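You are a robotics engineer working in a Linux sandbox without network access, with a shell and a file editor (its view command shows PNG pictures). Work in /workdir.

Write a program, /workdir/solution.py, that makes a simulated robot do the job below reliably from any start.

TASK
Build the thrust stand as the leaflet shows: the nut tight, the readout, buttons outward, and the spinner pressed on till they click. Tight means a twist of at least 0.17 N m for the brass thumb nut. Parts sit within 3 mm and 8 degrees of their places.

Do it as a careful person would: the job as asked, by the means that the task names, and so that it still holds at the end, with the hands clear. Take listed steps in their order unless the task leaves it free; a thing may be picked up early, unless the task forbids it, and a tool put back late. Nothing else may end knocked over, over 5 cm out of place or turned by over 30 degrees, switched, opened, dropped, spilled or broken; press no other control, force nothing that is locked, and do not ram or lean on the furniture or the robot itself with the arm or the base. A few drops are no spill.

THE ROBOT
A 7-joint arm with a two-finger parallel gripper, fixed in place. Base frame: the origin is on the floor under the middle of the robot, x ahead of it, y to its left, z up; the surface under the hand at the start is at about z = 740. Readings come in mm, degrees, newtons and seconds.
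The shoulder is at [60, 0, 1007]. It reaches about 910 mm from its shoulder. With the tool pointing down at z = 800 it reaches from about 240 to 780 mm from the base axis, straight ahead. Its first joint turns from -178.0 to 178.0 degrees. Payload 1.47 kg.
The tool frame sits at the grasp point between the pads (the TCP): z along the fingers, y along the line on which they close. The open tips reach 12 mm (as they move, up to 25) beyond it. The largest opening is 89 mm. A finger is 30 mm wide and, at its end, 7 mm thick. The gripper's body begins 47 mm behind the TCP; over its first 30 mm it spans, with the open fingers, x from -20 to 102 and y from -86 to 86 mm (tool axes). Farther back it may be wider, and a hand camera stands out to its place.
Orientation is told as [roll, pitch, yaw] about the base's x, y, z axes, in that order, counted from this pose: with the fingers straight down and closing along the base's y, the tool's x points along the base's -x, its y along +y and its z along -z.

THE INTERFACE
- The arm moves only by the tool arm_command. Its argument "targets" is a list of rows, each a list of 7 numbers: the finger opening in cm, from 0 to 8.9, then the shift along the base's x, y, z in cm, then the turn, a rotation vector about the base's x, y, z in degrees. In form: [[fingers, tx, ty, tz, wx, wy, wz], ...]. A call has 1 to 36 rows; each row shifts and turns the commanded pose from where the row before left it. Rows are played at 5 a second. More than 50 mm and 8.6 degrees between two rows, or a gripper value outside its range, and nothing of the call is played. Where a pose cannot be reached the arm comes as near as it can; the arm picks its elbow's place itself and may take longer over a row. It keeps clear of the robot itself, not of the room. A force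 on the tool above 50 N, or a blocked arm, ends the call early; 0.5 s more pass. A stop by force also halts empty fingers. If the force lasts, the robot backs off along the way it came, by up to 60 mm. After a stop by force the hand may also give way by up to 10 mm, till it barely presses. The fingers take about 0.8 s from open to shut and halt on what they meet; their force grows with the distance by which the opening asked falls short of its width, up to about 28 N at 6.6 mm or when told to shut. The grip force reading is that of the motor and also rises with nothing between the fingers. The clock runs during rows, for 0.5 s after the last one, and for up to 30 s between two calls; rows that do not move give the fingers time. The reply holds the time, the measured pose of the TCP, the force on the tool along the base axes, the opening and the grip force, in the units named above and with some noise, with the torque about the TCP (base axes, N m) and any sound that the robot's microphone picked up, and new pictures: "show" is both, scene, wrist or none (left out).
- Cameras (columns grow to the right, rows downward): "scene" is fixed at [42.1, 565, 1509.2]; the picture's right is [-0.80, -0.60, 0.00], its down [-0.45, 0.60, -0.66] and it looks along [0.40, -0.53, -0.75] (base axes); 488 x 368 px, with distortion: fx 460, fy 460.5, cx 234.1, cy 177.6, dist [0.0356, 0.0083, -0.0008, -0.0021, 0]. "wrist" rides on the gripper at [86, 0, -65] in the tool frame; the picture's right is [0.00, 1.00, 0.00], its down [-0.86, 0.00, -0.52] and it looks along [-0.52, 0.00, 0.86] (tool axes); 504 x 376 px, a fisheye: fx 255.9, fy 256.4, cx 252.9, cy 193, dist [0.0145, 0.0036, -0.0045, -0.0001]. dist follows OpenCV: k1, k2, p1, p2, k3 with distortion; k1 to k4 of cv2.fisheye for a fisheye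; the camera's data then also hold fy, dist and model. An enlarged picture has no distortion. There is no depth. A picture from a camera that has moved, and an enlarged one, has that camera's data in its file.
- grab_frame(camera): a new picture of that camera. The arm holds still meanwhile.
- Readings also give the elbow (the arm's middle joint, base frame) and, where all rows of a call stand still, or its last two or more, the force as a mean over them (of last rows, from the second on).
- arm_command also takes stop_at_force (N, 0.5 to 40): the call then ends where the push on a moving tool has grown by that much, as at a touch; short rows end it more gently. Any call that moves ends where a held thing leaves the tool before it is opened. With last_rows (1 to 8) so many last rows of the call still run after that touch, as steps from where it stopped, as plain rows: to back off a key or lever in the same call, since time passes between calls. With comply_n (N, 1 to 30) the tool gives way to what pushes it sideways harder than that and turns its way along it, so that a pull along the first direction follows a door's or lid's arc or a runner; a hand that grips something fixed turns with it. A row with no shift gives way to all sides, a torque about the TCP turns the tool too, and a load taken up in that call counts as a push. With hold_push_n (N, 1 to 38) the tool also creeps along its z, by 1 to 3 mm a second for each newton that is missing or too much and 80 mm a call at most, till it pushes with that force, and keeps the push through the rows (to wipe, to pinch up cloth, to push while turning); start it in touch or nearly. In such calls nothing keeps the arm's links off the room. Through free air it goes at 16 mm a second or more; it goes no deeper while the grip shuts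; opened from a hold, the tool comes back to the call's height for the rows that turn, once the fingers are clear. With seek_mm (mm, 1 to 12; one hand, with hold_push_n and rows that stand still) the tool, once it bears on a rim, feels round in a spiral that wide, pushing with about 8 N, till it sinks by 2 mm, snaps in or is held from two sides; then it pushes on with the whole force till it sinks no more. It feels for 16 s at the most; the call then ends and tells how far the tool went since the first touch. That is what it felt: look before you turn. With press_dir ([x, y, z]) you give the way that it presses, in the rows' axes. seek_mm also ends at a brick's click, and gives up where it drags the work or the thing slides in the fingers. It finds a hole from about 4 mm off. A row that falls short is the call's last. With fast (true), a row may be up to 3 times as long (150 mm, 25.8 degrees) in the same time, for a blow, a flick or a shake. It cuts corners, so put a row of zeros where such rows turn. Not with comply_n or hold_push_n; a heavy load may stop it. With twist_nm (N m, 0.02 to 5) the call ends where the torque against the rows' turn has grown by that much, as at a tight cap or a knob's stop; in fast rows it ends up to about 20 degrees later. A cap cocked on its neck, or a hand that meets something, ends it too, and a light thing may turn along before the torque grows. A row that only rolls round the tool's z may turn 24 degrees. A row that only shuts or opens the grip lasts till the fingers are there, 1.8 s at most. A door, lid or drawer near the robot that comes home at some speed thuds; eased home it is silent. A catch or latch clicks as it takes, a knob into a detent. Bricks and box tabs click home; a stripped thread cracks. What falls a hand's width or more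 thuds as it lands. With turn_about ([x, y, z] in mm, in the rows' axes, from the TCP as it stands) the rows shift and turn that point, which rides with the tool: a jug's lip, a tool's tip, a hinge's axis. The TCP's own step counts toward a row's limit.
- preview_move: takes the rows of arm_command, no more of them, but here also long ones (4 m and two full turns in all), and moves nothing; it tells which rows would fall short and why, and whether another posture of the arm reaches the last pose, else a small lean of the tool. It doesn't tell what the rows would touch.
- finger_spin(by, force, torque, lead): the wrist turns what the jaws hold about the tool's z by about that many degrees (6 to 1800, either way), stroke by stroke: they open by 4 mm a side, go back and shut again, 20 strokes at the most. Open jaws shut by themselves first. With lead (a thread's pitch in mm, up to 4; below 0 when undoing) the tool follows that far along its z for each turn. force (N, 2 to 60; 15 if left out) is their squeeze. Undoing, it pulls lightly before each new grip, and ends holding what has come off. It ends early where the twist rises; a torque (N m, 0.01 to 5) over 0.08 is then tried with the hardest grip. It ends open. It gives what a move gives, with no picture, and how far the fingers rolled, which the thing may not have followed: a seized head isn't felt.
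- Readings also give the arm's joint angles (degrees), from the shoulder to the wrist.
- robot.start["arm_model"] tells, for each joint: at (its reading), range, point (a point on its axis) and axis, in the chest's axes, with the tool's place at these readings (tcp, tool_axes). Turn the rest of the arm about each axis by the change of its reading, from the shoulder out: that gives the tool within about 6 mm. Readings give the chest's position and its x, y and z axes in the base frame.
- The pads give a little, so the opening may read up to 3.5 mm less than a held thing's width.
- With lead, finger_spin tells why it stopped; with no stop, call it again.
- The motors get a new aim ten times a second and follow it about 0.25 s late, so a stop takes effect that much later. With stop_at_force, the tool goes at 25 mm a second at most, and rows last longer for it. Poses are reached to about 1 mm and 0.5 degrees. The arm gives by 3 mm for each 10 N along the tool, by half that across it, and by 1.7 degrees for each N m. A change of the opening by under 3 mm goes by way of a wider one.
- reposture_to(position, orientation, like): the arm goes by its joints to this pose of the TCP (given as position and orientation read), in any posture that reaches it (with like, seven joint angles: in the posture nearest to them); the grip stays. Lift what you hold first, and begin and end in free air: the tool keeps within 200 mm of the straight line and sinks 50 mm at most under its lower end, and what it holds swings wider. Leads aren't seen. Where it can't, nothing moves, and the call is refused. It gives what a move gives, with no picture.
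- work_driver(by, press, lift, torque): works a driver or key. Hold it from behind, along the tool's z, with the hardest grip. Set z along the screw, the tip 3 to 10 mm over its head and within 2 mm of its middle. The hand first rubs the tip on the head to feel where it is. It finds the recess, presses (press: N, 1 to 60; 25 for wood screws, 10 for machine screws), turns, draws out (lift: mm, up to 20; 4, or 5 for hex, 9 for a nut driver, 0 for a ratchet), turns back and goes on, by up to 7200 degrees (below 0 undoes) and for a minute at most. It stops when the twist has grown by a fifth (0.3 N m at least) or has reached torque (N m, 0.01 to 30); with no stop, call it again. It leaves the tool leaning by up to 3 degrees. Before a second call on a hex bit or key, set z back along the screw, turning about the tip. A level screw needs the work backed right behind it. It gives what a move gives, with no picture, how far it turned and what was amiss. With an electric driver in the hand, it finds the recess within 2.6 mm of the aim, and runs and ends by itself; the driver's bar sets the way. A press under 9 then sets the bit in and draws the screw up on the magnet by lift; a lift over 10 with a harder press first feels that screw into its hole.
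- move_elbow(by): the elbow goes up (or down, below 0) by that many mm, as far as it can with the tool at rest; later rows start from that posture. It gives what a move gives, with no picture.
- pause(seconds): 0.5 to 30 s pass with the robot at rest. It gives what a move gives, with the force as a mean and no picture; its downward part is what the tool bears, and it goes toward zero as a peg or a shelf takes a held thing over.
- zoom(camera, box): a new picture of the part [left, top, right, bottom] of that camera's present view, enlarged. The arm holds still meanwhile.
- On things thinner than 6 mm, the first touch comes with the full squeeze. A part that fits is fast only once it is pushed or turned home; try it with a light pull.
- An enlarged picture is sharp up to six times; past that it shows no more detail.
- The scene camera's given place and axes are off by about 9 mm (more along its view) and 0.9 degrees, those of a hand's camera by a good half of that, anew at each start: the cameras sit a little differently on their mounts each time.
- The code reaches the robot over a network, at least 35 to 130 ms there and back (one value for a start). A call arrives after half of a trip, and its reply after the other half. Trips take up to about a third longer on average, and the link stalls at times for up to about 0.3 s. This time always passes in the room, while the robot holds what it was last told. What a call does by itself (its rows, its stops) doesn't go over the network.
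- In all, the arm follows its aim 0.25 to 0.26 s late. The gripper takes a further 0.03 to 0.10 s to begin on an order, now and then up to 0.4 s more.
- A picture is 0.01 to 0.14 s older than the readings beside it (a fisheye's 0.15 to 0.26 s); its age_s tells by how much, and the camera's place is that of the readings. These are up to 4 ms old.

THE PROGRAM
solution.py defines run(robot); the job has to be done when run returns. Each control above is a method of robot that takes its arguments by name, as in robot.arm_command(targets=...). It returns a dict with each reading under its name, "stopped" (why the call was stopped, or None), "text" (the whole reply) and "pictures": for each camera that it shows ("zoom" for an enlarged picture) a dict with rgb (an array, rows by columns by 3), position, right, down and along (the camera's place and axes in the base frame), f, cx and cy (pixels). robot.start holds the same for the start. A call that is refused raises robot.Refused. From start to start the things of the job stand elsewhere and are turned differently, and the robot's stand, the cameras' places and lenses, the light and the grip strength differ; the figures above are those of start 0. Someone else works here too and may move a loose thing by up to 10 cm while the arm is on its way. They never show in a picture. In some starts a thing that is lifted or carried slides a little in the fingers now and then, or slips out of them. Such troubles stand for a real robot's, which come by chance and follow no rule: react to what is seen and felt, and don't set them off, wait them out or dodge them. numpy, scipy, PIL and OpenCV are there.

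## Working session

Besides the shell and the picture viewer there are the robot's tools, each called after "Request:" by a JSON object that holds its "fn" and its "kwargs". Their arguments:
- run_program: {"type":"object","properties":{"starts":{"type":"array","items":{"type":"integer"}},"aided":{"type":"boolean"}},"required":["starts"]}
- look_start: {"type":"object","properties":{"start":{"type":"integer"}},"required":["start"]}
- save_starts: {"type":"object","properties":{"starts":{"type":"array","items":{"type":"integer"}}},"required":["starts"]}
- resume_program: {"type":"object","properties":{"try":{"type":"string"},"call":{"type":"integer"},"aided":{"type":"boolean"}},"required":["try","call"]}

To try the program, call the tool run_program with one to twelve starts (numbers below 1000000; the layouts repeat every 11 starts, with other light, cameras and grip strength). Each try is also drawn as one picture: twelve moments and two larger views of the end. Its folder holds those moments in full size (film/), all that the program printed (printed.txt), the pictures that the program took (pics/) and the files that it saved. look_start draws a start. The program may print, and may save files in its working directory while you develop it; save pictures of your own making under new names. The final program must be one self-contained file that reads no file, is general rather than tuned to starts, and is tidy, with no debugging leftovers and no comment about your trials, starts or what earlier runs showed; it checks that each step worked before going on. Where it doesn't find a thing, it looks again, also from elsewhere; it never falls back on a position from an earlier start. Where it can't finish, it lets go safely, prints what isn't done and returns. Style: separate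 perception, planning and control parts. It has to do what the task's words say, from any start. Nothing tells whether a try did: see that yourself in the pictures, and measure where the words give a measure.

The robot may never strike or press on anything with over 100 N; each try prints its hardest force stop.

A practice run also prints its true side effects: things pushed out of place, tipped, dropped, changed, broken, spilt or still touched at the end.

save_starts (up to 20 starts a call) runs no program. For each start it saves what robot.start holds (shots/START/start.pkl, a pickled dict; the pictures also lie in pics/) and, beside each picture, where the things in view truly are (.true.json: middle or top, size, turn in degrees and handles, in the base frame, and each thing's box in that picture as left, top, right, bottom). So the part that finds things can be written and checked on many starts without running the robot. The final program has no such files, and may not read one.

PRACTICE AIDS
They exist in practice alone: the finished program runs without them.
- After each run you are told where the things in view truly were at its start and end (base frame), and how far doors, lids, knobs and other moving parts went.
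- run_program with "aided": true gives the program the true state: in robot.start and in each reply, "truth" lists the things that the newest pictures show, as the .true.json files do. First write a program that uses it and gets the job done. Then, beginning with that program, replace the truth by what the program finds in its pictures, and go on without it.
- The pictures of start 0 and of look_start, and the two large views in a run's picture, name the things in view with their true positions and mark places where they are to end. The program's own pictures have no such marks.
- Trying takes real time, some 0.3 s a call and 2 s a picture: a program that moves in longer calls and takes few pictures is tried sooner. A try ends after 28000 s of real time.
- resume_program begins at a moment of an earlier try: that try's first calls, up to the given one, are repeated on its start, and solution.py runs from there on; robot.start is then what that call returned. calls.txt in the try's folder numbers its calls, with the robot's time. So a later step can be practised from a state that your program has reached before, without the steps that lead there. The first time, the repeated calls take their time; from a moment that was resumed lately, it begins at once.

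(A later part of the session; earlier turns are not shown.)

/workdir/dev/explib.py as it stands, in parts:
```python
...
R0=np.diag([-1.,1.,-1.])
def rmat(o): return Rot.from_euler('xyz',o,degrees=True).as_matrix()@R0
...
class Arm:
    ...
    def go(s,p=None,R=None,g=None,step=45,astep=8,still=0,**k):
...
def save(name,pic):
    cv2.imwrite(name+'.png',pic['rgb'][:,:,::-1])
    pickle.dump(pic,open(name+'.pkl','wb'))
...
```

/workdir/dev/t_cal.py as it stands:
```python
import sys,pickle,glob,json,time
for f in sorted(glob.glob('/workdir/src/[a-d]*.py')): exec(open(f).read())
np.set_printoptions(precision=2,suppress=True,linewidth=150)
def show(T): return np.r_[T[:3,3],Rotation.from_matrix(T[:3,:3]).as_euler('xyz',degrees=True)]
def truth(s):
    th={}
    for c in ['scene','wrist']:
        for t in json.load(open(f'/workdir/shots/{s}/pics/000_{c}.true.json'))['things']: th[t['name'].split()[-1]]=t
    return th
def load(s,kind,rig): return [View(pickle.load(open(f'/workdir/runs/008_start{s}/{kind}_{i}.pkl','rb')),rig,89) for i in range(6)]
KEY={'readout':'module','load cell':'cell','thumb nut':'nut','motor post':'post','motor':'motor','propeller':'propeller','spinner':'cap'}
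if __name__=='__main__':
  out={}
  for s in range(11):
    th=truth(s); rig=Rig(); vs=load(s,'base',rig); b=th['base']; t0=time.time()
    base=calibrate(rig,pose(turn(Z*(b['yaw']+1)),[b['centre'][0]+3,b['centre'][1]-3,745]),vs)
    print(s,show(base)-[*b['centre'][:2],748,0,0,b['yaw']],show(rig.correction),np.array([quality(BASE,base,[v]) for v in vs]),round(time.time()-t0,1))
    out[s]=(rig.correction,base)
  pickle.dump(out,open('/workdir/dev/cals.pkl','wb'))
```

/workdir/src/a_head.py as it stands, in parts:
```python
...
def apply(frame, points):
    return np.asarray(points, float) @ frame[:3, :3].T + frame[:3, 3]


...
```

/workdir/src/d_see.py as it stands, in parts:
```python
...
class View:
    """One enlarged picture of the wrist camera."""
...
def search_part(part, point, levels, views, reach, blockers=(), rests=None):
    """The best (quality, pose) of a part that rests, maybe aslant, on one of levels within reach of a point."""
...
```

View /workdir/start0/pics/000_scene.png

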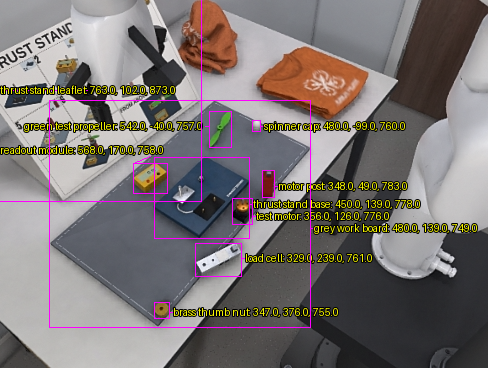

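```bash
cd /workdir; cat solution.py | tail -60; cat shots/0/pics/000_scene.true.json | head -80; ls runs/008_start0 runs/008_start0/*/ | head -60
```

```text
class Arm:
    def __init__(s,robot):
        s.r=robot; s.last=robot.start; s.p=np.array(s.last['position'],float); s.R=rmat(s.last['orientation']); s.g=s.last['gripper_width']
        s.g=min(s.g,89)
    def rows(s,p,R,g,step=45,astep=8):
        d=np.array(p,float)-s.p; w=Rot.from_matrix(R@s.R.T).as_rotvec(degrees=True)
        n=int(max(1,np.ceil(np.linalg.norm(d)/step),np.ceil(np.linalg.norm(w)/astep)))
        return [[g/10,*(d/n/10),*(w/n)] for i in range(n)]
    def go(s,p=None,R=None,g=None,step=45,astep=8,still=0,**k):
        p=s.p if p is None else np.array(p,float); R=s.R if R is None else R; g=s.g if g is None else g
        rows=s.rows(p,R,g,step,astep)+[[g/10,0,0,0,0,0,0]]*still
        for i in range(0,len(rows),36):
            s.last=s.r.arm_command(targets=[[float(x) for x in r] for r in rows[i:i+36]],**k)
            if s.last['stopped']: break
        s.g=g
        if s.last['stopped']:
            print('STOP',s.last['stopped']); s.p=np.array(s.last['position']); s.R=rmat(s.last['orientation'])
        else: s.p=p; s.R=R
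        return s.last
def save(name,pic):
    cv2.imwrite(name+'.png',pic['rgb'][:,:,::-1])
    pickle.dump(pic,open(name+'.pkl','wb'))
def project(pic,P):
    P=np.atleast_2d(P)-pic['position']
    x,y,z=P@pic['right'],P@pic['down'],P@pic['along']
    m=pic.get('model')
    if m=='fisheye':
        r=np.hypot(x,y)+1e-12; th=np.arctan2(r,z); k=pic['dist']
        td=th*(1+k[0]*th**2+k[1]*th**4+k[2]*th**6+k[3]*th**8)
        a,b=x/r*td,y/r*td
    else:
        a,b=x/z,y/z
        if m=='radial':
            k=pic['dist']; r2=a*a+b*b; f=1+k[0]*r2+k[1]*r2**2+k[4]*r2**3
            a,b=a*f+2*k[2]*a*b+k[3]*(r2+2*a*a), b*f+k[2]*(r2+2*b*b)+2*k[3]*a*b
    return np.c_[pic['f']*a+pic['cx'],pic.get('fy',pic['f'])*b+pic['cy']]
CAM=np.array([86.,0,-65]); ALONG=np.array([-0.5175,0,0.8557])
def look_pose(target,dist,R):
    c=np.array(target)-R@ALONG*dist
    return c-R@CAM
def zoom_at(robot,pic,P,half):
    u=project(pic,P)[0]
    z=robot.zoom(camera='wrist',box=[int(max(0,u[0]-half)),int(max(0,u[1]-half)),int(min(504,u[0]+half)),int(min(376,u[1]+half))])
    return z['pictures']['zoom']
def run(robot):
    a=Arm(robot)
    tr={t['name'].split()[-1]:t for t in robot.start['truth']}
    b=np.array(tr['base']['centre']); b[2]=765
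    def view(tag,c,h,yaw,el,dist):
        R=Rot.from_euler('z',yaw,degrees=True).as_matrix()@rmat([0,el,0])
        p=look_pose(c,dist,R)
        r=a.go(p,R,still=2,step=30)
        z=robot.zoom(camera='wrist',box=[int(253-h),int(193-h),int(253+h),int(193+h)])['pictures']['zoom']
        z['reading']={k:r[k] for k in ('position','orientation','joint angles','gripper_width')}
        save(f'{tag}',z)
    a.go([a.p[0],a.p[1],1060],rmat([0,0,-30]))
    for i,(dx,dy,yaw,el) in enumerate([(30,0,-30,25),(30,-190,-40,22),(60,0,-10,5),(30,200,-10,22),(30,200,-150,25),(30,-170,-200,25)]):
        view(f'wide_{i}',b+[dx,dy,0],135,yaw+np.degrees(np.arctan2(b[1]+dy,b[0]))*.5-10,el,400)
    for i,(yaw,el,d) in enumerate([(-270,25,230),(-270,-15,250),(-180,5,230),(-90,-15,230),(-90,28,260),(-20,0,230)]):
        view(f'base_{i}',b,170*.55/d*256,yaw,el,d)
{"time_s": 0.0, "things": [{"name": "thrust stand base", "centre": [450.0, 139.0, 778.0], "size": [170.0, 120.0, 61.0], "yaw": -89.0, "tilt": 0, "foot_top_z": [748.0, 809.0], "box": [154, 157, 249, 238]}, {"name": "load cell", "centre": [329.0, 239.0, 761.0], "size": [86.0, 22.0, 31.0], "yaw": -110.0, "tilt": 14, "foot_top_z": [740.0, 783.0], "box": [195, 243, 241, 276]}, {"name": "motor post", "centre": [348.0, 49.0, 783.0], "size": [22.0, 22.0, 70.0], "yaw": 127.0, "tilt": 0, "foot_top_z": [748.0, 818.0], "box": [262, 170, 274, 197]}, {"name": "test motor", "centre": [356.0, 126.0, 776.0], "size": [30.0, 30.0, 56.0], "yaw": -88.0, "tilt": 0, "foot_top_z": [748.0, 804.0], "box": [232, 198, 252, 224]}, {"name": "green test propeller", "centre": [542.0, -40.0, 757.0], "size": [127.0, 17.0, 10.0], "yaw": -74.0, "tilt": 0, "foot_top_z": [752.0, 762.0], "box": [209, 111, 231, 147]}, {"name": "brass thumb nut", "centre": [347.0, 376.0, 755.0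], "size": [24.0, 24.0, 15.0], "yaw": -140.0, "tilt": 0, "foot_top_z": [748.0, 763.0], "box": [154, 302, 169, 318]}, {"name": "spinner cap", "centre": [480.0, -99.0, 760.0], "size": [20.0, 20.0, 25.0], "yaw": 123.0, "tilt": 0, "foot_top_z": [748.0, 773.0], "box": [252, 120, 260, 131]}, {"name": "readout module", "centre": [568.0, 170.0, 758.0], "size": [60.0, 38.0, 20.0], "yaw": -97.0, "tilt": 0, "foot_top_z": [748.0, 768.0], "box": [133, 163, 167, 193]}, {"name": "grey work board", "centre": [480.0, 139.0, 749.0], "size": [520.0, 280.0, 18.0], "yaw": -89.0, "tilt": 0, "foot_top_z": [740.0, 758.0], "box": [49, 100, 310, 327]}, {"name": "thrust stand leaflet", "centre": [763.0, 102.0, 873.0], "size": [420.0, 193.0, 265.0], "yaw": -93.0, "tilt": 0, "foot_top_z": [740.0, 1005.0], "box": [-26, -21, 201, 201]}]}runs/008_start0:
base_0.pkl
base_0.png
base_1.pkl
base_1.png
base_2.pkl
base_2.png
base_3.pkl
base_3.png
base_4.pkl
base_4.png
base_5.pkl
base_5.png
calls.txt
film
film.png
pics
printed.txt
solution.py
wide_0.pkl
wide_0.png
wide_1.pkl
wide_1.png
wide_2.pkl
wide_2.png
wide_3.pkl
wide_3.png
wide_4.pkl
wide_4.png
wide_5.pkl
wide_5.png

runs/008_start0/film/:
00_0s.png
01_6s.png
02_6s.png
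03_11s.png
04_20s.png
05_20s.png
06_25s.png
07_25s.png
08_32s.png
09_38s.png
10_38s.png
11_38s.png

runs/008_start0/pics/:
000_scene.json
000_scene.png
000_wrist.json
000_wrist.png
003_zoom.json
003_zoom.png
006_zoom.json
006_zoom.png
008_zoom.json
008_zoom.png
011_zoom.json
011_zoom.png
013_zoom.json
```

```bash
cd /workdir; python3 - <<'E'
import pickle,numpy as np
np.set_printoptions(precision=3,suppress=True)
c=pickle.load(open('dev/cals.pkl','rb'))
print(c[0][1]); print(np.degrees(np.arctan2(c[0][1][1,0],c[0][1][0,0])))
E
cat > dev/exp_a.py <<'E'
def tip(w): return 12+np.sqrt(55**2-(w/2-9)**2)-42.04
def brief(tag,r):
    print(tag,'t',r['t'],'p',r['position'],'o',r['orientation'],'F',r['wrist_force'],'T',r['torque'],'w',r['gripper_width'],r['grasp_force'],'stop',r['stopped'])
    extra={k:v for k,v in r.items() if k not in ('t','position','orientation','wrist_force','torque','gripper_width','grasp_force','stopped','text','pictures','truth','joint angles','elbow','chest position','chest axes')}
    if extra: print('    ',extra)
def inhand(robot,tag):
    z=robot.zoom(camera='wrist',box=[253-110,193-30,253+110,193+183])['pictures']['zoom']; save(tag,z)
BYAW=-89.0; BP=np.array([450.,139,748])
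def seat(p): return BP+Rot.from_euler('z',BYAW,degrees=True).apply(p)
def pick(a,robot,name,t,yaw,width,tipz,off=(0,0)):
    c=np.array(t['centre']); foot=t['foot_top_z'][0]
    c[:2]+=Rot.from_euler('z',yaw,degrees=True).apply([*off,0])[:2]
    z=foot+tipz+tip(width)
    a.go([a.p[0],a.p[1],930]); a.go([c[0],c[1],930],rmat([0,0,yaw]),g=min(89,width+24))
    a.go([c[0],c[1],z+30],step=25); brief('down',a.go([c[0],c[1],z],step=8,still=1))
    brief('grip',a.go(g=0,still=3))
    brief('lift',a.go([c[0],c[1],z+25],step=8))
    brief('up',a.go([c[0],c[1],930],step=25,still=2)); inhand(robot,'hold_'+name)
    return z-foot
def run(robot):
    a=Arm(robot)
    tr={t['name'].split()[-1]:t for t in robot.start['truth']}
    a.go([a.p[0],a.p[1],1000],rmat([0,0,-90]))
    h=pick(a,robot,'module',tr['module'],tr['module']['yaw'],38,5)
    s=seat([-20,-34,17])
    a.go([s[0],s[1],930],rmat([0,0,BYAW]),step=25)
    a.go([s[0],s[1],s[2]+h+25],step=20)
    brief('over',a.go([s[0],s[1],s[2]+h+14],step=4,still=3)); inhand(robot,'over_module')
    print('seat tcp z',s[2]+h)
    r=a.go([s[0],s[1],s[2]+h-3],step=2,stop_at_force=4); brief('touch',r); print(r['text'])
    r=robot.arm_command(targets=[[0,0,0,0,0,0,0]]*5,hold_push_n=25,seek_mm=4); brief('seek',r); print(r['text'])
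    inhand(robot,'in_module')
E
cat dev/explib.py dev/exp_a.py > solution.py
```

```text
[[  0.008   1.      0.    451.12 ]
 [ -1.      0.008   0.    138.955]
 [  0.     -0.      1.    747.975]
 [  0.      0.      0.      1.   ]]
-89.55537048403289
```

Request:
{"fn": "run_program", "kwargs": {"starts": [0], "aided": true}}

```text
start 0: the program ran to its end; ended at 25 s after 16 calls; force stops 0; side effects: thrust readout is still touched; picture: runs/009_start0/film.png
truly, at the start (base frame, mm): thrust stand base middle [450.0, 139.0, 778.0], turned -89.0 degrees; load cell middle [329.0, 239.0, 761.0], turned -110.0 degrees; motor post middle [348.0, 49.0, 783.0], turned 127.0 degrees; test motor middle [356.0, 126.0, 776.0], turned -88.0 degrees; green test propeller middle [542.0, -40.0, 757.0], turned -74.0 degrees; brass thumb nut middle [347.0, 376.0, 755.0], turned -140.0 degrees; spinner cap middle [480.0, -99.0, 760.0], turned 123.0 degrees; readout module middle [568.0, 170.0, 758.0], turned -97.0 degrees; grey work board middle [480.0, 139.0, 749.0], turned -89.0 degrees; thrust stand leaflet middle [763.0, 102.0, 873.0], turned -93.0 degrees
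truly, at the end (base frame, mm): thrust stand base middle [450.0, 139.0, 778.0], turned -89.0 degrees; load cell middle [329.0, 239.0, 761.0], turned -110.0 degrees; motor post middle [348.0, 49.0, 783.0], turned 127.0 degrees; test motor middle [356.0, 126.0, 776.0], turned -88.0 degrees; brass thumb nut middle [347.0, 376.0, 755.0], turned -140.0 degrees; spinner cap middle [480.0, -99.0, 760.0], turned 123.0 degrees; readout module middle [416.0, 159.0, 776.0], turned -90.0 degrees; grey work board middle [480.0, 139.0, 749.0], turned -89.0 degrees; thrust stand leaflet middle [763.0, 102.0, 873.0], turned -93.0 degrees
 None
     {'mean force': [-0.07, 0.29, -0.46], "joints allow a turn about the tool's z of": [240.0, -100.0]}
seat tcp z 794.0432691319598
STOP stopped in row 5: the force on the tool changed by as much as was asked; the commanded pose now lies on the row's line, as far along as the tool got
touch t 21.8 p [415.7, 158.3, 803.4] o [0.1, 0.0, -89.2] F [0.5, -0.3, -0.4] T [-0.01, -0.03, -0.02] w 38.2 27.6 stop stopped in row 5: the force on the tool changed by as much as was asked; the commanded pose now lies on the row's line, as far along as the tool got
     {"joints allow a turn about the tool's z of": [240.0, -110.0], 'stopped in row 5': "the force on the tool changed by as much as was asked; the commanded pose now lies on the row's line, as far along as the tool got"}
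t: 21.8
position: [415.7, 158.3, 803.4]
orientation: [0.1, 0.0, -89.2]
wrist_force: [0.5, -0.3, -0.4]
torque: [-0.01, -0.03, -0.02]
gripper_width: 38.2
grasp_force: 27.6
joint angles: [22.7, 2.3, 1.3, 145.3, -0.2, 32.3, -66.6]
elbow: [118.0, 25.8, 1297.9]
joints allow a turn about the tool's z of: [240.0, -110.0]
chest position: [0.1, -0.3, 1006.9]
chest axes: [[1.0, 0.0, 0.0], [0.0, 1.0, 0.0], [0.0, 0.0, 1.0]]
stopped in row 5: the force on the tool changed by as much as was asked; the commanded pose now lies on the row's line, as far along as the tool got
seek t 25.4 p [416.4, 158.0, 795.1] o [-0.4, 0.2, -89.5] F [-0.3, -1.1, 1.6] T [0.12, -0.02, 0.02] w 38.2 27.1 stop stopped in row 5: it sank and bears again, or is held from two sides; the commanded pose is now the measured one
     {'mean force': [-1.95, -2.05, 10.92], "joints allow a turn about the tool's z of": [240.0, -110.0], 'the tool went since the first touch': [0.4, -0.1, -6.1], 'heard': 'snap', 'stopped in row 5': 'it sank and bears again, or is held from two sides; the commanded pose is now the measured one'}
t: 25.4
position: [416.4, 158.0, 795.1]
orientation: [-0.4, 0.2, -89.5]
wrist_force: [-0.3, -1.1, 1.6]
mean force: [-1.95, -2.05, 10.92]
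torque: [0.12, -0.02, 0.02]
gripper_width: 38.2
grasp_force: 27.1
joint angles: [22.3, 3.9, 1.5, 145.1, 0.4, 31.4, -67.1]
elbow: [124.8, 28.9, 1297.8]
joints allow a turn about the tool's z of: [240.0, -110.0]
the tool went since the first touch: [0.4, -0.1, -6.1]
chest position: [0.1, -0.3, 1006.9]
chest axes: [[1.0, 0.0, 0.0], [0.0, 1.0, 0.0], [0.0, 0.0, 1.0]]
heard: snap
stopped in row 5: it sank and bears again, or is held from two sides; the commanded pose is now the measured one
```

```bash
cd /workdir; python3 - <<'E'
s=open('dev/exp_a.py').read()
s=s[:s.index('def run(robot)')]
s=s.replace("""'chest position','chest axes')}""","""'chest position','chest axes') and not k.startswith('joints') and not k.startswith('stopped')}""").replace("'stop',r['stopped'])","'stop',(r['stopped'] or '')[:70])")
s+='''
def sync(a,r):
    a.last=r; a.p=np.array(r['position'],float); a.R=rmat(r['orientation'])
def fit(a,robot,name,s,yaw,h,entry,push,width):
    a.go([s[0],s[1],960],rmat([0,0,yaw]),step=25)
    a.go([s[0],s[1],s[2]+h+entry+15],step=20)
    brief('over',a.go([s[0],s[1],s[2]+h+entry+4],step=4,still=3)); inhand(robot,'over_'+name)
    print('seat tcp z',s[2]+h)
    r=a.go([s[0],s[1],s[2]+h-3],step=2,stop_at_force=3); brief('touch',r)
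    r=robot.arm_command(targets=[[0,0,0,0,0,0,0]]*5,hold_push_n=push,seek_mm=4); brief('seek',r); sync(a,r)
    inhand(robot,'in_'+name)
def release(a,robot,width,name):
    brief('open',a.go(g=width+14,still=2)); a.go(a.p+[0,0,40],step=10); a.go([a.p[0],a.p[1],960],step=25,still=2); inhand(robot,'after_'+name)
def run(robot):
    a=Arm(robot)
    tr={t['name'].split()[-1]:t for t in robot.start['truth']}
    a.go([a.p[0],a.p[1],1000],rmat([0,0,-90]))
    print('== readout')
    h=pick(a,robot,'module',tr['module'],tr['module']['yaw'],38,5)
    fit(a,robot,'module',seat([-20,-34,17]),BYAW,h,10,25,38); release(a,robot,38,'module')
    print('== cell')
    t=dict(tr['cell']); t['foot_top_z']=[747,0]
    h=pick(a,robot,'cell',t,t['yaw'],22,5)
    a.go(g=0)
'''
open('dev/exp_a.py','w').write(s)
E
python3 - <<'E'
import sys; sys.path.insert(0,'/workdir/dev')
exec(open('/workdir/dev/t_cal.py').read().split("if __name__")[0])
import os
print(os.listdir('/workdir/runs/007_start0'))
cal=pickle.load(open('/workdir/dev/cals.pkl','rb'))
rig=Rig(cal[0][0]); th=truth(0)
for part in STEPS:
    k=KEY[part.name]
    vs=[View(pickle.load(open(f,'rb')),rig,89) for f in sorted(glob.glob(f'/workdir/runs/007_start0/{k}_*.pkl'))]
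    t0=time.time()
    c=np.array(th[k]['centre'])
    q,T=search_part(part,c+[3,-3,0],[752] if k=='propeller' else [748,740],vs[:3],10)
    print(k,len(vs),round(q,2),show(T),'mid',apply(T,part.shape.middle),th[k]['centre'],th[k]['yaw'],th[k]['tilt'],round(time.time()-t0,1))
E
```

```text
['motor_1.pkl', 'motor_2.pkl', 'post_0.pkl', 'base_6.png', 'film', 'base_1.pkl', 'module_2.pkl', 'base_3.pkl', 'cap_4.png', 'base_9.pkl', 'motor_3.png', 'motor_0.pkl', 'module_2.png', 'base_5.png', 'motor_3.pkl', 'module_0.png', 'cell_2.pkl', 'post_4.pkl', 'calls.txt', 'base_5.pkl', 'post_1.pkl', 'base_0.png', 'post_4.png', 'cap_1.pkl', 'solution.py', 'cap_1.png', 'post_1.png', 'base_14.png', 'propeller_0.png', 'motor_4.png', 'nut_3.pkl', 'cap_0.png', 'post_0.png', 'post_3.pkl', 'propeller_3.png', 'motor_1.png', 'cap_0.pkl', 'base_7.png', 'module_4.png', 'base_3.png', 'post_2.pkl', 'base_7.pkl', 'propeller_1.pkl', 'propeller_1.png', 'base_11.pkl', 'base_4.pkl', 'base_9.png', 'propeller_4.pkl', 'base_11.png', 'motor_4.pkl', 'base_1.png', 'base_8.png', 'post_3.png', 'motor_2.png', 'base_12.pkl', 'base_2.pkl', 'module_1.pkl', 'nut_3.png', 'module_0.pkl', 'propeller_2.png', 'base_6.pkl', 'cell_3.pkl', 'base_10.pkl', 'cap_2.png', 'nut_0.pkl', 'cell_0.png', 'cell_4.pkl', 'propeller_4.png', 'nut_2.pkl', 'base_4.png', 'cell_1.png', 'cell_1.pkl', 'base_2.png', 'cap_2.pkl', 'base_0.pkl', 'module_3.png', 'nut_1.pkl', 'printed.txt', 'cap_4.pkl', 'nut_2.png', 'cell_2.png', 'nut_1.png', 'base_13.pkl', 'propeller_0.pkl', 'cap_3.png', 'base_14.pkl', 'cell_0.pkl', 'module_3.pkl', 'module_1.png', 'pics', 'cap_3.pkl', 'cell_4.png', 'base_10.png', 'module_4.pkl', 'propeller_2.pkl', 'base_13.png', 'nut_4.pkl', 'base_8.pkl', 'base_12.png', 'cell_3.png', 'post_2.png', 'nut_4.png', 'motor_0.png', 'propeller_3.pkl',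 'nut_0.png', 'film.png']
module 5 0.79 [568.91 170.58 747.97  -0.    -0.   -97.64] mid [568.91 170.58 758.22] [568.0, 170.0, 758.0] -97.0 0 8.0
cell 5 0.79 [ 334.05  238.73  746.4    13.47    5.01 -110.42] mid [330.3  238.75 761.03] [329.0, 239.0, 761.0] -110.0 14 7.2
nut 5 0.47 [348.16 375.95 747.88   0.    -0.     0.8 ] mid [348.16 375.95 755.38] [347.0, 376.0, 755.0] -140.0 0 2.8
post 5 0.56 [349.3   49.16 748.22  -0.     0.    36.21] mid [349.3   49.16 782.72] [348.0, 49.0, 783.0] 127.0 0 3.2
motor 5 0.81 [357.53 126.33 748.35   0.     0.    91.88] mid [357.53 126.33 776.35] [356.0, 126.0, 776.0] -88.0 0 4.2
propeller 5 0.59 [543.09 -39.84 752.09   0.    -0.   105.44] mid [543.09 -39.84 757.09] [542.0, -40.0, 757.0] -74.0 0 2.3
cap 5 0.52 [480.82 -98.34 748.81  -0.     0.    -0.49] mid [480.82 -98.34 761.16] [480.0, -99.0, 760.0] 123.0 0 3.0
```

```bash
cd /workdir; python3 - <<'E'
s=open('dev/exp_a.py').read()
s=s[:s.index('def run(robot)')]
s+='''
def pickT(a,robot,name,P,eul,width,tipz,x=0):
    Rp=Rot.from_euler('xyz',eul,degrees=True).as_matrix()
    c=np.array(P)-[1.1,0.1,0]+Rp@[x,0,tipz+tip(width)]; R=Rp@R0
    a.go([a.p[0],a.p[1],960]); a.go([c[0],c[1],960],R,g=min(89,width+24))
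    a.go(c+Rp@[0,0,45],step=25); brief('down',a.go(c,step=8,still=1))
    brief('grip',a.go(g=0,still=3))
    brief('lift',a.go(c+[0,0,25],step=8))
    brief('up',a.go([c[0],c[1],960],step=25,still=2)); inhand(robot,'hold_'+name)
    return tipz+tip(width)
def run(robot):
    a=Arm(robot)
    a.go([a.p[0],a.p[1],1000],rmat([0,0,-90]))
    print('== readout')
    h=pickT(a,robot,'module',[568.91,170.58,748],[0,0,-97.64],38,5)
    fit(a,robot,'module',seat([-20,-34,17]),BYAW,h,10,25,38); release(a,robot,38,'module')
    print('== cell')
    h=pickT(a,robot,'cell',[334.05,238.73,746.4],[13.47,5.01,-110.42],22,7,-5)
    fit(a,robot,'cell',seat([-13,22,28]),BYAW,h,33,10,22); release(a,robot,22,'cell')
    print('== nut')
    h=pickT(a,robot,'nut',[348.16,375.95,748],[0,0,-90],24,4)
    fit(a,robot,'nut',seat([-40,22,48]),BYAW,h,13,5,24)
    for i in range(3):
        r=robot.finger_spin(by=1800,force=15,torque=0.25,lead=1.0); brief('spin',r); print(r['text'][-300:]); sync(a,r)
        if r['stopped'] or 'twist' in r['text']: break
    release(a,robot,24,'nut')
    print('== post')
    h=pickT(a,robot,'post',[349.3,49.16,748],[0,0,36.21-90],22,35)
    fit(a,robot,'post',seat([24,22,48]),BYAW,h,11,10,22); release(a,robot,22,'post')
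    print('== motor')
    h=pickT(a,robot,'motor',[357.53,126.33,748],[0,0,-88.12],30,3)
    fit(a,robot,'motor',seat([24,22,108]),BYAW,h,10,10,30); release(a,robot,30,'motor')
    print('== prop')
    h=pickT(a,robot,'prop',[543.09,-39.84,752],[0,0,105.44-180],15,0)
    fit(a,robot,'prop',seat([24,22,145]),BYAW,h,19,6,15); release(a,robot,15,'prop')
    print('== cap')
    h=pickT(a,robot,'cap',[480.82,-98.34,748],[0,0,-90],20,2)
    fit(a,robot,'cap',seat([24,22,155]),BYAW,h,9,25,20); release(a,robot,20,'cap')
'''
s=s.replace("BYAW=-89.0","BYAW=-89.5").replace("a.go([s[0],s[1],960],rmat","a.go([s[0],s[1],990],rmat").replace("a.go([a.p[0],a.p[1],960],step=25,still=2); inhand(robot,'after_","a.go([a.p[0],a.p[1],990],step=25,still=2); inhand(robot,'after_").replace("960","990")
open('dev/exp_a.py','w').write(s)
E
cat dev/explib.py dev/exp_a.py > solution.py
```

```text
(no output)
```

Request:
{"fn": "run_program", "kwargs": {"starts": [0], "aided": true}}

```text
start 0: the program ran to its end; ended at 286 s after 135 calls; force stops 0; side effects: none; picture: runs/010_start0/film.png
truly, at the start (base frame, mm): thrust stand base middle [450.0, 139.0, 778.0], turned -89.0 degrees; load cell middle [329.0, 239.0, 761.0], turned -110.0 degrees; motor post middle [348.0, 49.0, 783.0], turned 127.0 degrees; test motor middle [356.0, 126.0, 776.0], turned -88.0 degrees; green test propeller middle [542.0, -40.0, 757.0], turned -74.0 degrees; brass thumb nut middle [347.0, 376.0, 755.0], turned -140.0 degrees; spinner cap middle [480.0, -99.0, 760.0], turned 123.0 degrees; readout module middle [568.0, 170.0, 758.0], turned -97.0 degrees; grey work board middle [480.0, 139.0, 749.0], turned -89.0 degrees; thrust stand leaflet middle [763.0, 102.0, 873.0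], turned -93.0 degrees
truly, at the end (base frame, mm): thrust stand base middle [450.0, 139.0, 778.0], turned -89.0 degrees; load cell middle [472.0, 148.0, 791.0], turned -89.0 degrees; motor post middle [473.0, 116.0, 831.0], turned 91.0 degrees; test motor middle [438.0, 16.0, 776.0], turned 20.0 degrees; green test propeller middle [403.0, 69.0, 769.0], turned -3.0 degrees; brass thumb nut middle [432.0, 338.0, 755.0], turned -130.0 degrees; spinner cap middle [473.0, 114.0, 878.0], turned 119.0 degrees; readout module middle [416.0, 159.0, 776.0], turned -89.0 degrees; grey work board middle [480.0, 139.0, 749.0], turned -89.0 degrees; thrust stand leaflet middle [763.0, 102.0, 873.0], turned -93.0 degrees
[-0.1, -0.18, -0.03]}
== prop
down t 203.8 p [540.0, -38.8, 772.6] o [-0.8, -0.4, -73.7] F [0.2, 0.0, 0.7] T [0.01, 0.01, 0.01] w 38.6 0.0 stop 
grip t 205.6 p [541.2, -39.0, 773.2] o [-0.6, -0.4, -73.6] F [3.3, -0.7, 0.4] T [-0.04, -0.04, -0.02] w 14.9 28.2 stop 
     {'mean force': [1.74, 0.56, 0.51]}
lift t 207.0 p [539.8, -40.8, 796.3] o [-0.8, -0.4, -73.6] F [-0.3, 0.1, 0.5] T [-0.02, 0.02, 0.01] w 14.9 27.5 stop 
up t 209.6 p [539.4, -39.0, 985.0] o [-0.8, -0.4, -73.7] F [-0.7, 0.3, -0.9] T [0.0, 0.02, -0.05] w 14.9 27.9 stop 
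     {'mean force': [0.04, -0.03, 0.28]}
over t 214.6 p [469.8, 114.6, 935.1] o [-0.7, -0.3, -88.4] F [0.4, -0.2, 0.3] T [-0.03, 0.03, -0.02] w 14.9 27.4 stop 
     {'mean force': [-0.17, 0.06, -0.3]}
seat tcp z 917.939541649599
touch t 217.9 p [470.3, 114.1, 908.4] o [-0.7, -0.3, -88.4] F [0.8, -0.4, -0.7] T [0.01, 0.0, 0.02] w 14.9 27.9 stop 
seek t 236.7 p [471.2, 113.7, 887.3] o [-0.4, -0.1, -87.6] F [1.0, -0.4, 5.7] T [0.04, -0.02, -0.02] w 14.9 28.0 stop 
     {'mean force': [0.06, -0.15, 5.39], 'the tool went since the first touch': [-0.7, -0.3, 0.0]}
open t 238.7 p [471.1, 113.6, 887.3] o [-0.4, -0.1, -87.6] F [0.0, 0.4, -0.4] T [0.02, 0.0, -0.02] w 29.1 0.4 stop 
     {'mean force': [-0.26, -0.01, 0.16]}
== cap
down t 248.3 p [479.1, -99.0, 771.7] o [-0.1, -0.2, -91.0] F [-0.6, -0.5, 4.3] T [0.04, 0.01, 0.04] w 43.5 0.1 stop 
grip t 250.5 p [479.6, -99.0, 773.4] o [0.1, -0.1, -91.1] F [-0.2, 0.9, 5.0] T [0.07, 0.02, 0.01] w 19.4 27.2 stop 
     {'mean force': [-0.67, 0.32, 4.63]}
lift t 251.9 p [477.2, -99.1, 795.6] o [0.0, -0.2, -91.1] F [-0.8, -0.4, 0.0] T [0.01, 0.01, 0.05] w 19.4 28.0 stop 
up t 254.5 p [479.4, -97.8, 987.3] o [0.0, -0.2, -91.1] F [0.0, -0.1, -0.4] T [0.01, -0.01, 0.0] w 19.4 27.9 stop 
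     {'mean force': [-0.46, 0.23, 0.43]}
over t 259.9 p [471.8, 113.8, 939.1] o [-0.1, -0.3, -90.7] F [-0.2, 0.1, -0.2] T [-0.01, 0.0, 0.01] w 19.4 27.9 stop 
     {'mean force': [0.18, 0.06, -0.07]}
seat tcp z 929.9509083394701
touch t 262.2 p [471.9, 113.9, 923.2] o [-0.1, -0.2, -90.6] F [-0.1, -0.1, 0.5] T [-0.02, 0.0, 0.01] w 19.4 28.0 stop 
seek t 281.2 p [473.2, 114.9, 891.2] o [0.1, -0.5, -89.4] F [-1.4, -1.5, 8.9] T [-0.08, 0.07, 0.01] w 19.4 28.3 stop 
     {'mean force': [-0.39, -0.72, 7.03], 'the tool went since the first touch': [0.4, 0.5, -0.2]}
open t 283.2 p [473.0, 114.8, 891.2] o [0.1, -0.5, -89.4] F [0.6, 0.2, -0.2] T [-0.01, -0.02, -0.01] w 33.5 0.1 stop 
     {'mean force': [-0.07, -0.14, 0.18]}
```

```bash
cd /workdir; cut -c1-220 runs/010_start0/printed.txt
```

```text
== readout
down t 9.0 p [568.3, 170.5, 775.8] o [0.0, 0.0, -97.8] F [-0.2, 0.4, -0.3] T [0.02, 0.02, 0.02] w 62.0 0.1 stop 
grip t 11.0 p [568.2, 170.6, 775.9] o [0.0, 0.0, -97.8] F [0.8, -0.3, 0.2] T [0.0, 0.04, -0.03] w 37.8 27.5 stop 
     {'mean force': [0.15, 0.23, -0.07]}
lift t 12.4 p [567.0, 169.7, 800.2] o [0.0, 0.0, -97.8] F [-0.1, 0.4, 0.3] T [-0.02, 0.03, -0.01] w 37.8 27.6 stop 
up t 15.0 p [569.5, 168.7, 991.5] o [0.0, 0.0, -97.8] F [0.3, 0.5, -0.3] T [0.01, 0.01, -0.01] w 37.8 27.3 stop 
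     {'mean force': [-0.06, 0.17, -0.07]}
over t 21.6 p [416.2, 157.9, 808.7] o [-0.1, 0.0, -89.3] F [0.7, 0.0, -0.2] T [0.01, 0.01, -0.03] w 37.8 28.0 stop 
     {'mean force': [0.37, -0.08, -0.52]}
seat tcp z 794.0432691319598
STOP stopped in row 6: the force on the tool changed by as much as was asked; the commanded pose now lies on the row's line, as far along as the tool got
touch t 23.4 p [416.1, 158.6, 801.3] o [-0.1, 0.0, -89.3] F [-0.4, -0.7, 0.6] T [0.0, 0.02, -0.01] w 37.8 27.6 stop stopped in row 6: the force on the tool changed by as much as was aske
seek t 27.1 p [416.2, 158.6, 793.9] o [-0.1, 0.1, -88.9] F [0.0, -1.2, 0.7] T [0.08, -0.01, 0.02] w 37.8 27.6 stop stopped in row 5: it sank and bears again, or is held from two sides; 
     {'mean force': [-2.49, -1.18, 10.58], 'the tool went since the first touch': [-0.1, 0.0, -6.2], 'heard': 'snap'}
open t 28.6 p [416.2, 158.6, 793.9] o [-0.1, 0.1, -88.9] F [0.6, -0.3, 0.8] T [-0.01, 0.02, 0.01] w 51.8 0.0 stop 
     {'mean force': [-0.02, 0.06, 0.03]}
== cell
down t 38.9 p [327.4, 243.1, 777.4] o [13.4, 5.0, -110.3] F [0.1, 0.5, 0.0] T [-0.02, -0.01, 0.0] w 45.9 0.0 stop 
grip t 40.7 p [327.0, 243.1, 777.3] o [13.4, 4.9, -110.4] F [-1.5, 0.2, -0.3] T [-0.01, 0.02, -0.02] w 21.9 27.8 stop 
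     {'mean force': [-0.9, 0.1, 0.05]}
lift t 42.1 p [326.4, 244.6, 801.7] o [13.4, 5.0, -110.4] F [0.3, 0.4, -0.9] T [0.04, -0.01, 0.0] w 21.9 27.7 stop 
up t 44.7 p [326.1, 244.0, 989.7] o [13.4, 5.0, -110.3] F [-1.1, 0.8, -0.5] T [0.03, -0.01, 0.01] w 21.9 27.3 stop 
     {'mean force': [0.1, -0.02, -0.85]}
over t 50.6 p [471.0, 153.1, 843.3] o [0.1, -0.1, -89.7] F [-0.7, 0.3, -0.3] T [0.04, -0.01, -0.01] w 21.9 27.7 stop 
     {'mean force': [-0.16, 0.12, -0.99]}
seat tcp z 807.9236243346452
STOP stopped in row 4: the force on the tool changed by as much as was asked; the commanded pose now lies on the row's line, as far along as the tool got
touch t 52.2 p [471.6, 153.2, 839.9] o [0.1, -0.1, -89.7] F [-0.6, -0.2, 0.0] T [0.01, -0.03, -0.03] w 21.9 28.0 stop stopped in row 4: the force on the tool changed by as much as was aske
seek t 58.4 p [471.9, 151.6, 827.9] o [0.7, 0.4, -90.1] F [1.9, 0.5, 0.4] T [-0.12, -0.01, -0.03] w 21.9 28.3 stop stopped in row 5: it sank and bears again, or is held from two sides; 
     {'mean force': [-0.53, -1.2, 5.97], 'the tool went since the first touch': [-0.4, -1.9, -12.0]}
open t 60.0 p [471.9, 151.5, 827.8] o [0.6, 0.4, -90.1] F [-0.6, 0.9, -0.9] T [0.02, -0.01, 0.02] w 36.0 0.0 stop 
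     {'mean force': [0.17, 0.19, -0.09]}
== nut
down t 70.2 p [346.9, 375.5, 777.8] o [0.0, 0.1, -90.0] F [0.7, -0.3, -0.5] T [0.03, 0.0, -0.02] w 47.5 0.0 stop 
grip t 72.0 p [347.2, 375.2, 777.8] o [0.0, 0.1, -90.0] F [-0.6, 0.1, 0.5] T [0.02, 0.03, 0.0] w 0.1 22.7 stop 
     {'mean force': [0.1, 0.12, 0.08]}
lift t 73.3 p [346.6, 376.1, 801.8] o [0.0, 0.1, -90.1] F [0.5, -0.3, 0.6] T [0.0, 0.01, -0.02] w 0.1 22.7 stop 
up t 76.0 p [346.9, 376.2, 990.1] o [0.0, 0.1, -90.0] F [0.0, 0.0, 0.0] T [-0.02, -0.02, -0.02] w 0.1 22.8 stop 
     {'mean force': [-0.4, 0.06, -0.04]}
over t 82.5 p [472.7, 179.1, 840.2] o [0.0, 0.1, -89.5] F [0.7, 0.1, -0.5] T [0.01, 0.03, 0.02] w 0.1 22.7 stop 
     {'mean force': [0.09, 0.12, -0.05]}
seat tcp z 824.8781208709839
STOP stopped in row 6: the force on the tool changed by as much as was asked; the commanded pose now lies on the row's line, as far along as the tool got
touch t 84.5 p [472.7, 179.6, 833.3] o [0.0, 0.1, -89.5] F [-0.8, 0.3, -0.4] T [-0.02, 0.01, 0.02] w 0.1 22.0 stop stopped in row 6: the force on the tool changed by as much as was aske
seek t 101.7 p [475.5, 179.3, 833.1] o [-0.2, 0.2, -89.4] F [-1.8, 1.5, 4.8] T [0.03, 0.05, 0.02] w 0.1 22.8 stop 
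     {'mean force': [-1.75, 1.39, 5.02], 'the tool went since the first touch': [2.6, -0.1, 0.0]}
spin t 103.9 p [474.7, 178.7, 833.3] o [0.0, 0.1, -89.5] F [-0.1, -0.7, -0.6] T [-0.01, 0.01, 0.01] w 0.1 23.0 stop the jaws are shut, and hold nothing
     {'mean force': [0.19, 0.3, 1.28], 'fingers rolled': 0.0, 'strokes': 0}
]
gripper_width: 0.1
grasp_force: 23.0
joint angles: [15.2, 8.3, 8.1, 131.2, -1.6, 40.7, -66.1]
elbow: [147.4, 32.1, 1289.7]
chest position: [0.1, -0.3, 1006.9]
chest axes: [[1.0, 0.0, 0.0], [0.0, 1.0, 0.0], [0.0, 0.0, 1.0]]
fingers rolled: 0.0
strokes: 0
stopped: the jaws are shut, and hold nothing
open t 105.5 p [474.9, 178.6, 834.3] o [0.0, 0.1, -89.5] F [0.6, 0.5, -0.7] T [0.02, -0.04, 0.01] w 37.9 0.0 stop 
     {'mean force': [0.1, 0.13, -0.17]}
== post
down t 116.0 p [349.2, 50.2, 809.7] o [-0.1, 0.1, -53.9] F [0.2, 0.6, 0.7] T [0.02, -0.03, -0.02] w 45.9 0.0 stop 
grip t 117.8 p [349.1, 50.2, 809.7] o [-0.1, 0.1, -53.9] F [-0.2, 0.2, 0.6] T [-0.04, 0.02, -0.02] w 22.0 28.2 stop 
     {'mean force': [-0.26, -0.22, 0.31]}
lift t 120.0 p [349.3, 49.9, 833.5] o [-0.1, 0.1, -53.9] F [0.0, -0.1, 0.2] T [-0.01, 0.0, -0.01] w 22.0 28.0 stop 
up t 122.4 p [349.5, 50.1, 989.3] o [-0.1, 0.1, -53.9] F [0.1, -0.7, -0.1] T [-0.04, -0.01, 0.02] w 22.0 28.3 stop 
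     {'mean force': [-0.04, -0.17, -0.38]}
over t 128.0 p [472.2, 115.4, 872.0] o [-0.1, 0.1, -89.5] F [-0.3, 0.4, -0.3] T [0.02, -0.01, -0.01] w 22.0 28.0 stop 
     {'mean force': [0.21, -0.35, -0.53]}
seat tcp z 855.9236243346452
STOP stopped in row 9: the force on the tool changed by as much as was asked; the commanded pose now lies on the row's line, as far along as the tool got
touch t 130.6 p [473.5, 115.6, 857.5] o [-0.1, 0.1, -89.5] F [0.3, 0.2, 0.4] T [0.03, 0.0, 0.0] w 22.0 27.6 stop stopped in row 9: the force on the tool changed by as much as was aske
seek t 147.8 p [471.6, 114.1, 856.7] o [1.0, 0.4, -88.2] F [2.5, 4.5, 5.5] T [0.15, -0.22, -0.07] w 22.0 27.7 stop 
     {'mean force': [-0.54, 0.43, 7.05], 'the tool went since the first touch': [-1.9, -1.3, -0.7]}
open t 149.9 p [471.6, 114.2, 856.8] o [0.9, 0.5, -88.2] F [-0.5, -0.6, 0.1] T [0.01, 0.0, 0.0] w 36.2 0.1 stop 
     {'mean force': [-0.15, -0.09, -0.09]}
== motor
down t 160.0 p [357.4, 122.8, 777.7] o [0.2, -0.2, -88.4] F [-0.3, -1.3, 12.3] T [-0.01, -0.42, -0.04] w 55.2 2.4 stop 
grip t 161.8 p [359.7, 123.2, 779.3] o [0.1, -0.3, -88.3] F [2.9, -0.5, 15.9] T [-0.05, -0.12, 0.0] w 30.1 27.9 stop 
     {'mean force': [3.67, -1.79, 14.09]}
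lift t 163.3 p [353.7, 123.7, 795.6] o [-0.9, -0.5, -88.2] F [-0.3, -0.3, -0.8] T [-0.05, 0.03, 0.01] w 30.1 27.8 stop 
up t 165.9 p [350.3, 121.1, 985.5] o [-0.9, -0.5, -88.2] F [0.3, 0.2, -0.6] T [-0.01, -0.02, -0.01] w 30.1 28.0 stop 
     {'mean force': [-0.1, -0.35, -0.22]}
over t 171.7 p [470.5, 112.2, 897.2] o [-0.7, -0.4, -89.5] F [0.4, -0.8, 6.2] T [-0.01, -0.03, -0.02] w 30.1 27.9 stop 
     {'mean force': [-0.01, -0.85, 6.58]}
seat tcp z 883.6317477313465
STOP stopped in row 2: the force on the tool changed by as much as was asked; the commanded pose now lies on the row's line, as far along as the tool got
touch t 173.0 p [469.8, 111.4, 897.4] o [-0.4, -0.3, -89.4] F [-0.3, 0.1, 0.9] T [-0.01, 0.03, -0.04] w 30.1 28.8 stop stopped in row 2: the force on the tool changed by as much as was aske
seek t 190.2 p [469.9, 111.0, 897.2] o [-0.5, -0.1, -90.3] F [-0.6, 0.5, 8.5] T [0.1, -0.02, 0.0] w 30.1 28.0 stop 
     {'mean force': [0.52, -0.15, 7.24], 'the tool went since the first touch': [0.2, -0.7, -0.2]}
open t 192.2 p [469.3, 111.0, 897.3] o [-0.5, -0.2, -90.2] F [-0.3, 0.5, -0.4] T [0.01, 0.01, 0.04] w 43.6 0.1 stop 
     {'mean force': [-0.1, -0.18, -0.03]}
== prop
down t 203.8 p [540.0, -38.8, 772.6] o [-0.8, -0.4, -73.7] F [0.2, 0.0, 0.7] T [0.01, 0.01, 0.01] w 38.6 0.0 stop 
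grip t 205.6 p [541.2, -39.0, 773.2] o [-0.6, -0.4, -73.6] F [3.3, -0.7, 0.4] T [-0.04, -0.04, -0.02] w 14.9 28.2 stop 
     {'mean force': [1.74, 0.56, 0.51]}
lift t 207.0 p [539.8, -40.8, 796.3] o [-0.8, -0.4, -73.6] F [-0.3, 0.1, 0.5] T [-0.02, 0.02, 0.01] w 14.9 27.5 stop 
up t 209.6 p [539.4, -39.0, 985.0] o [-0.8, -0.4, -73.7] F [-0.7, 0.3, -0.9] T [0.0, 0.02, -0.05] w 14.9 27.9 stop 
     {'mean force': [0.04, -0.03, 0.28]}
over t 214.6 p [469.8, 114.6, 935.1] o [-0.7, -0.3, -88.4] F [0.4, -0.2, 0.3] T [-0.03, 0.03, -0.02] w 14.9 27.4 stop 
     {'mean force': [-0.17, 0.06, -0.3]}
seat tcp z 917.939541649599
touch t 217.9 p [470.3, 114.1, 908.4] o [-0.7, -0.3, -88.4] F [0.8, -0.4, -0.7] T [0.01, 0.0, 0.02] w 14.9 27.9 stop 
seek t 236.7 p [471.2, 113.7, 887.3] o [-0.4, -0.1, -87.6] F [1.0, -0.4, 5.7] T [0.04, -0.02, -0.02] w 14.9 28.0 stop 
     {'mean force': [0.06, -0.15, 5.39], 'the tool went since the first touch': [-0.7, -0.3, 0.0]}
open t 238.7 p [471.1, 113.6, 887.3] o [-0.4, -0.1, -87.6] F [0.0, 0.4, -0.4] T [0.02, 0.0, -0.02] w 29.1 0.4 stop 
     {'mean force': [-0.26, -0.01, 0.16]}
== cap
down t 248.3 p [479.1, -99.0, 771.7] o [-0.1, -0.2, -91.0] F [-0.6, -0.5, 4.3] T [0.04, 0.01, 0.04] w 43.5 0.1 stop 
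grip t 250.5 p [479.6, -99.0, 773.4] o [0.1, -0.1, -91.1] F [-0.2, 0.9, 5.0] T [0.07, 0.02, 0.01] w 19.4 27.2 stop 
     {'mean force': [-0.67, 0.32, 4.63]}
lift t 251.9 p [477.2, -99.1, 795.6] o [0.0, -0.2, -91.1] F [-0.8, -0.4, 0.0] T [0.01, 0.01, 0.05] w 19.4 28.0 stop 
up t 254.5 p [479.4, -97.8, 987.3] o [0.0, -0.2, -91.1] F [0.0, -0.1, -0.4] T [0.01, -0.01, 0.0] w 19.4 27.9 stop 
     {'mean force': [-0.46, 0.23, 0.43]}
over t 259.9 p [471.8, 113.8, 939.1] o [-0.1, -0.3, -90.7] F [-0.2, 0.1, -0.2] T [-0.01, 0.0, 0.01] w 19.4 27.9 stop 
     {'mean force': [0.18, 0.06, -0.07]}
seat tcp z 929.9509083394701
touch t 262.2 p [471.9, 113.9, 923.2] o [-0.1, -0.2, -90.6] F [-0.1, -0.1, 0.5] T [-0.02, 0.0, 0.01] w 19.4 28.0 stop 
seek t 281.2 p [473.2, 114.9, 891.2] o [0.1, -0.5, -89.4] F [-1.4, -1.5, 8.9] T [-0.08, 0.07, 0.01] w 19.4 28.3 stop 
     {'mean force': [-0.39, -0.72, 7.03], 'the tool went since the first touch': [0.4, 0.5, -0.2]}
open t 283.2 p [473.0, 114.8, 891.2] o [0.1, -0.5, -89.4] F [0.6, 0.2, -0.2] T [-0.01, -0.02, -0.01] w 33.5 0.1 stop 
     {'mean force': [-0.07, -0.14, 0.18]}
```

```bash
cd /workdir/runs/010_start0; python3 - <<'E'
import cv2,numpy as np
rows=[]
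for n in ['module','cell','post','motor','prop','cap']:
    rows.append(np.vstack([cv2.resize(cv2.imread(f'{k}_{n}.png'),(300,300),interpolation=cv2.INTER_AREA) for k in ['hold','over','in']]))
cv2.imwrite('/tmp/m.png',np.hstack(rows))
E
```

```text
(no output)
```

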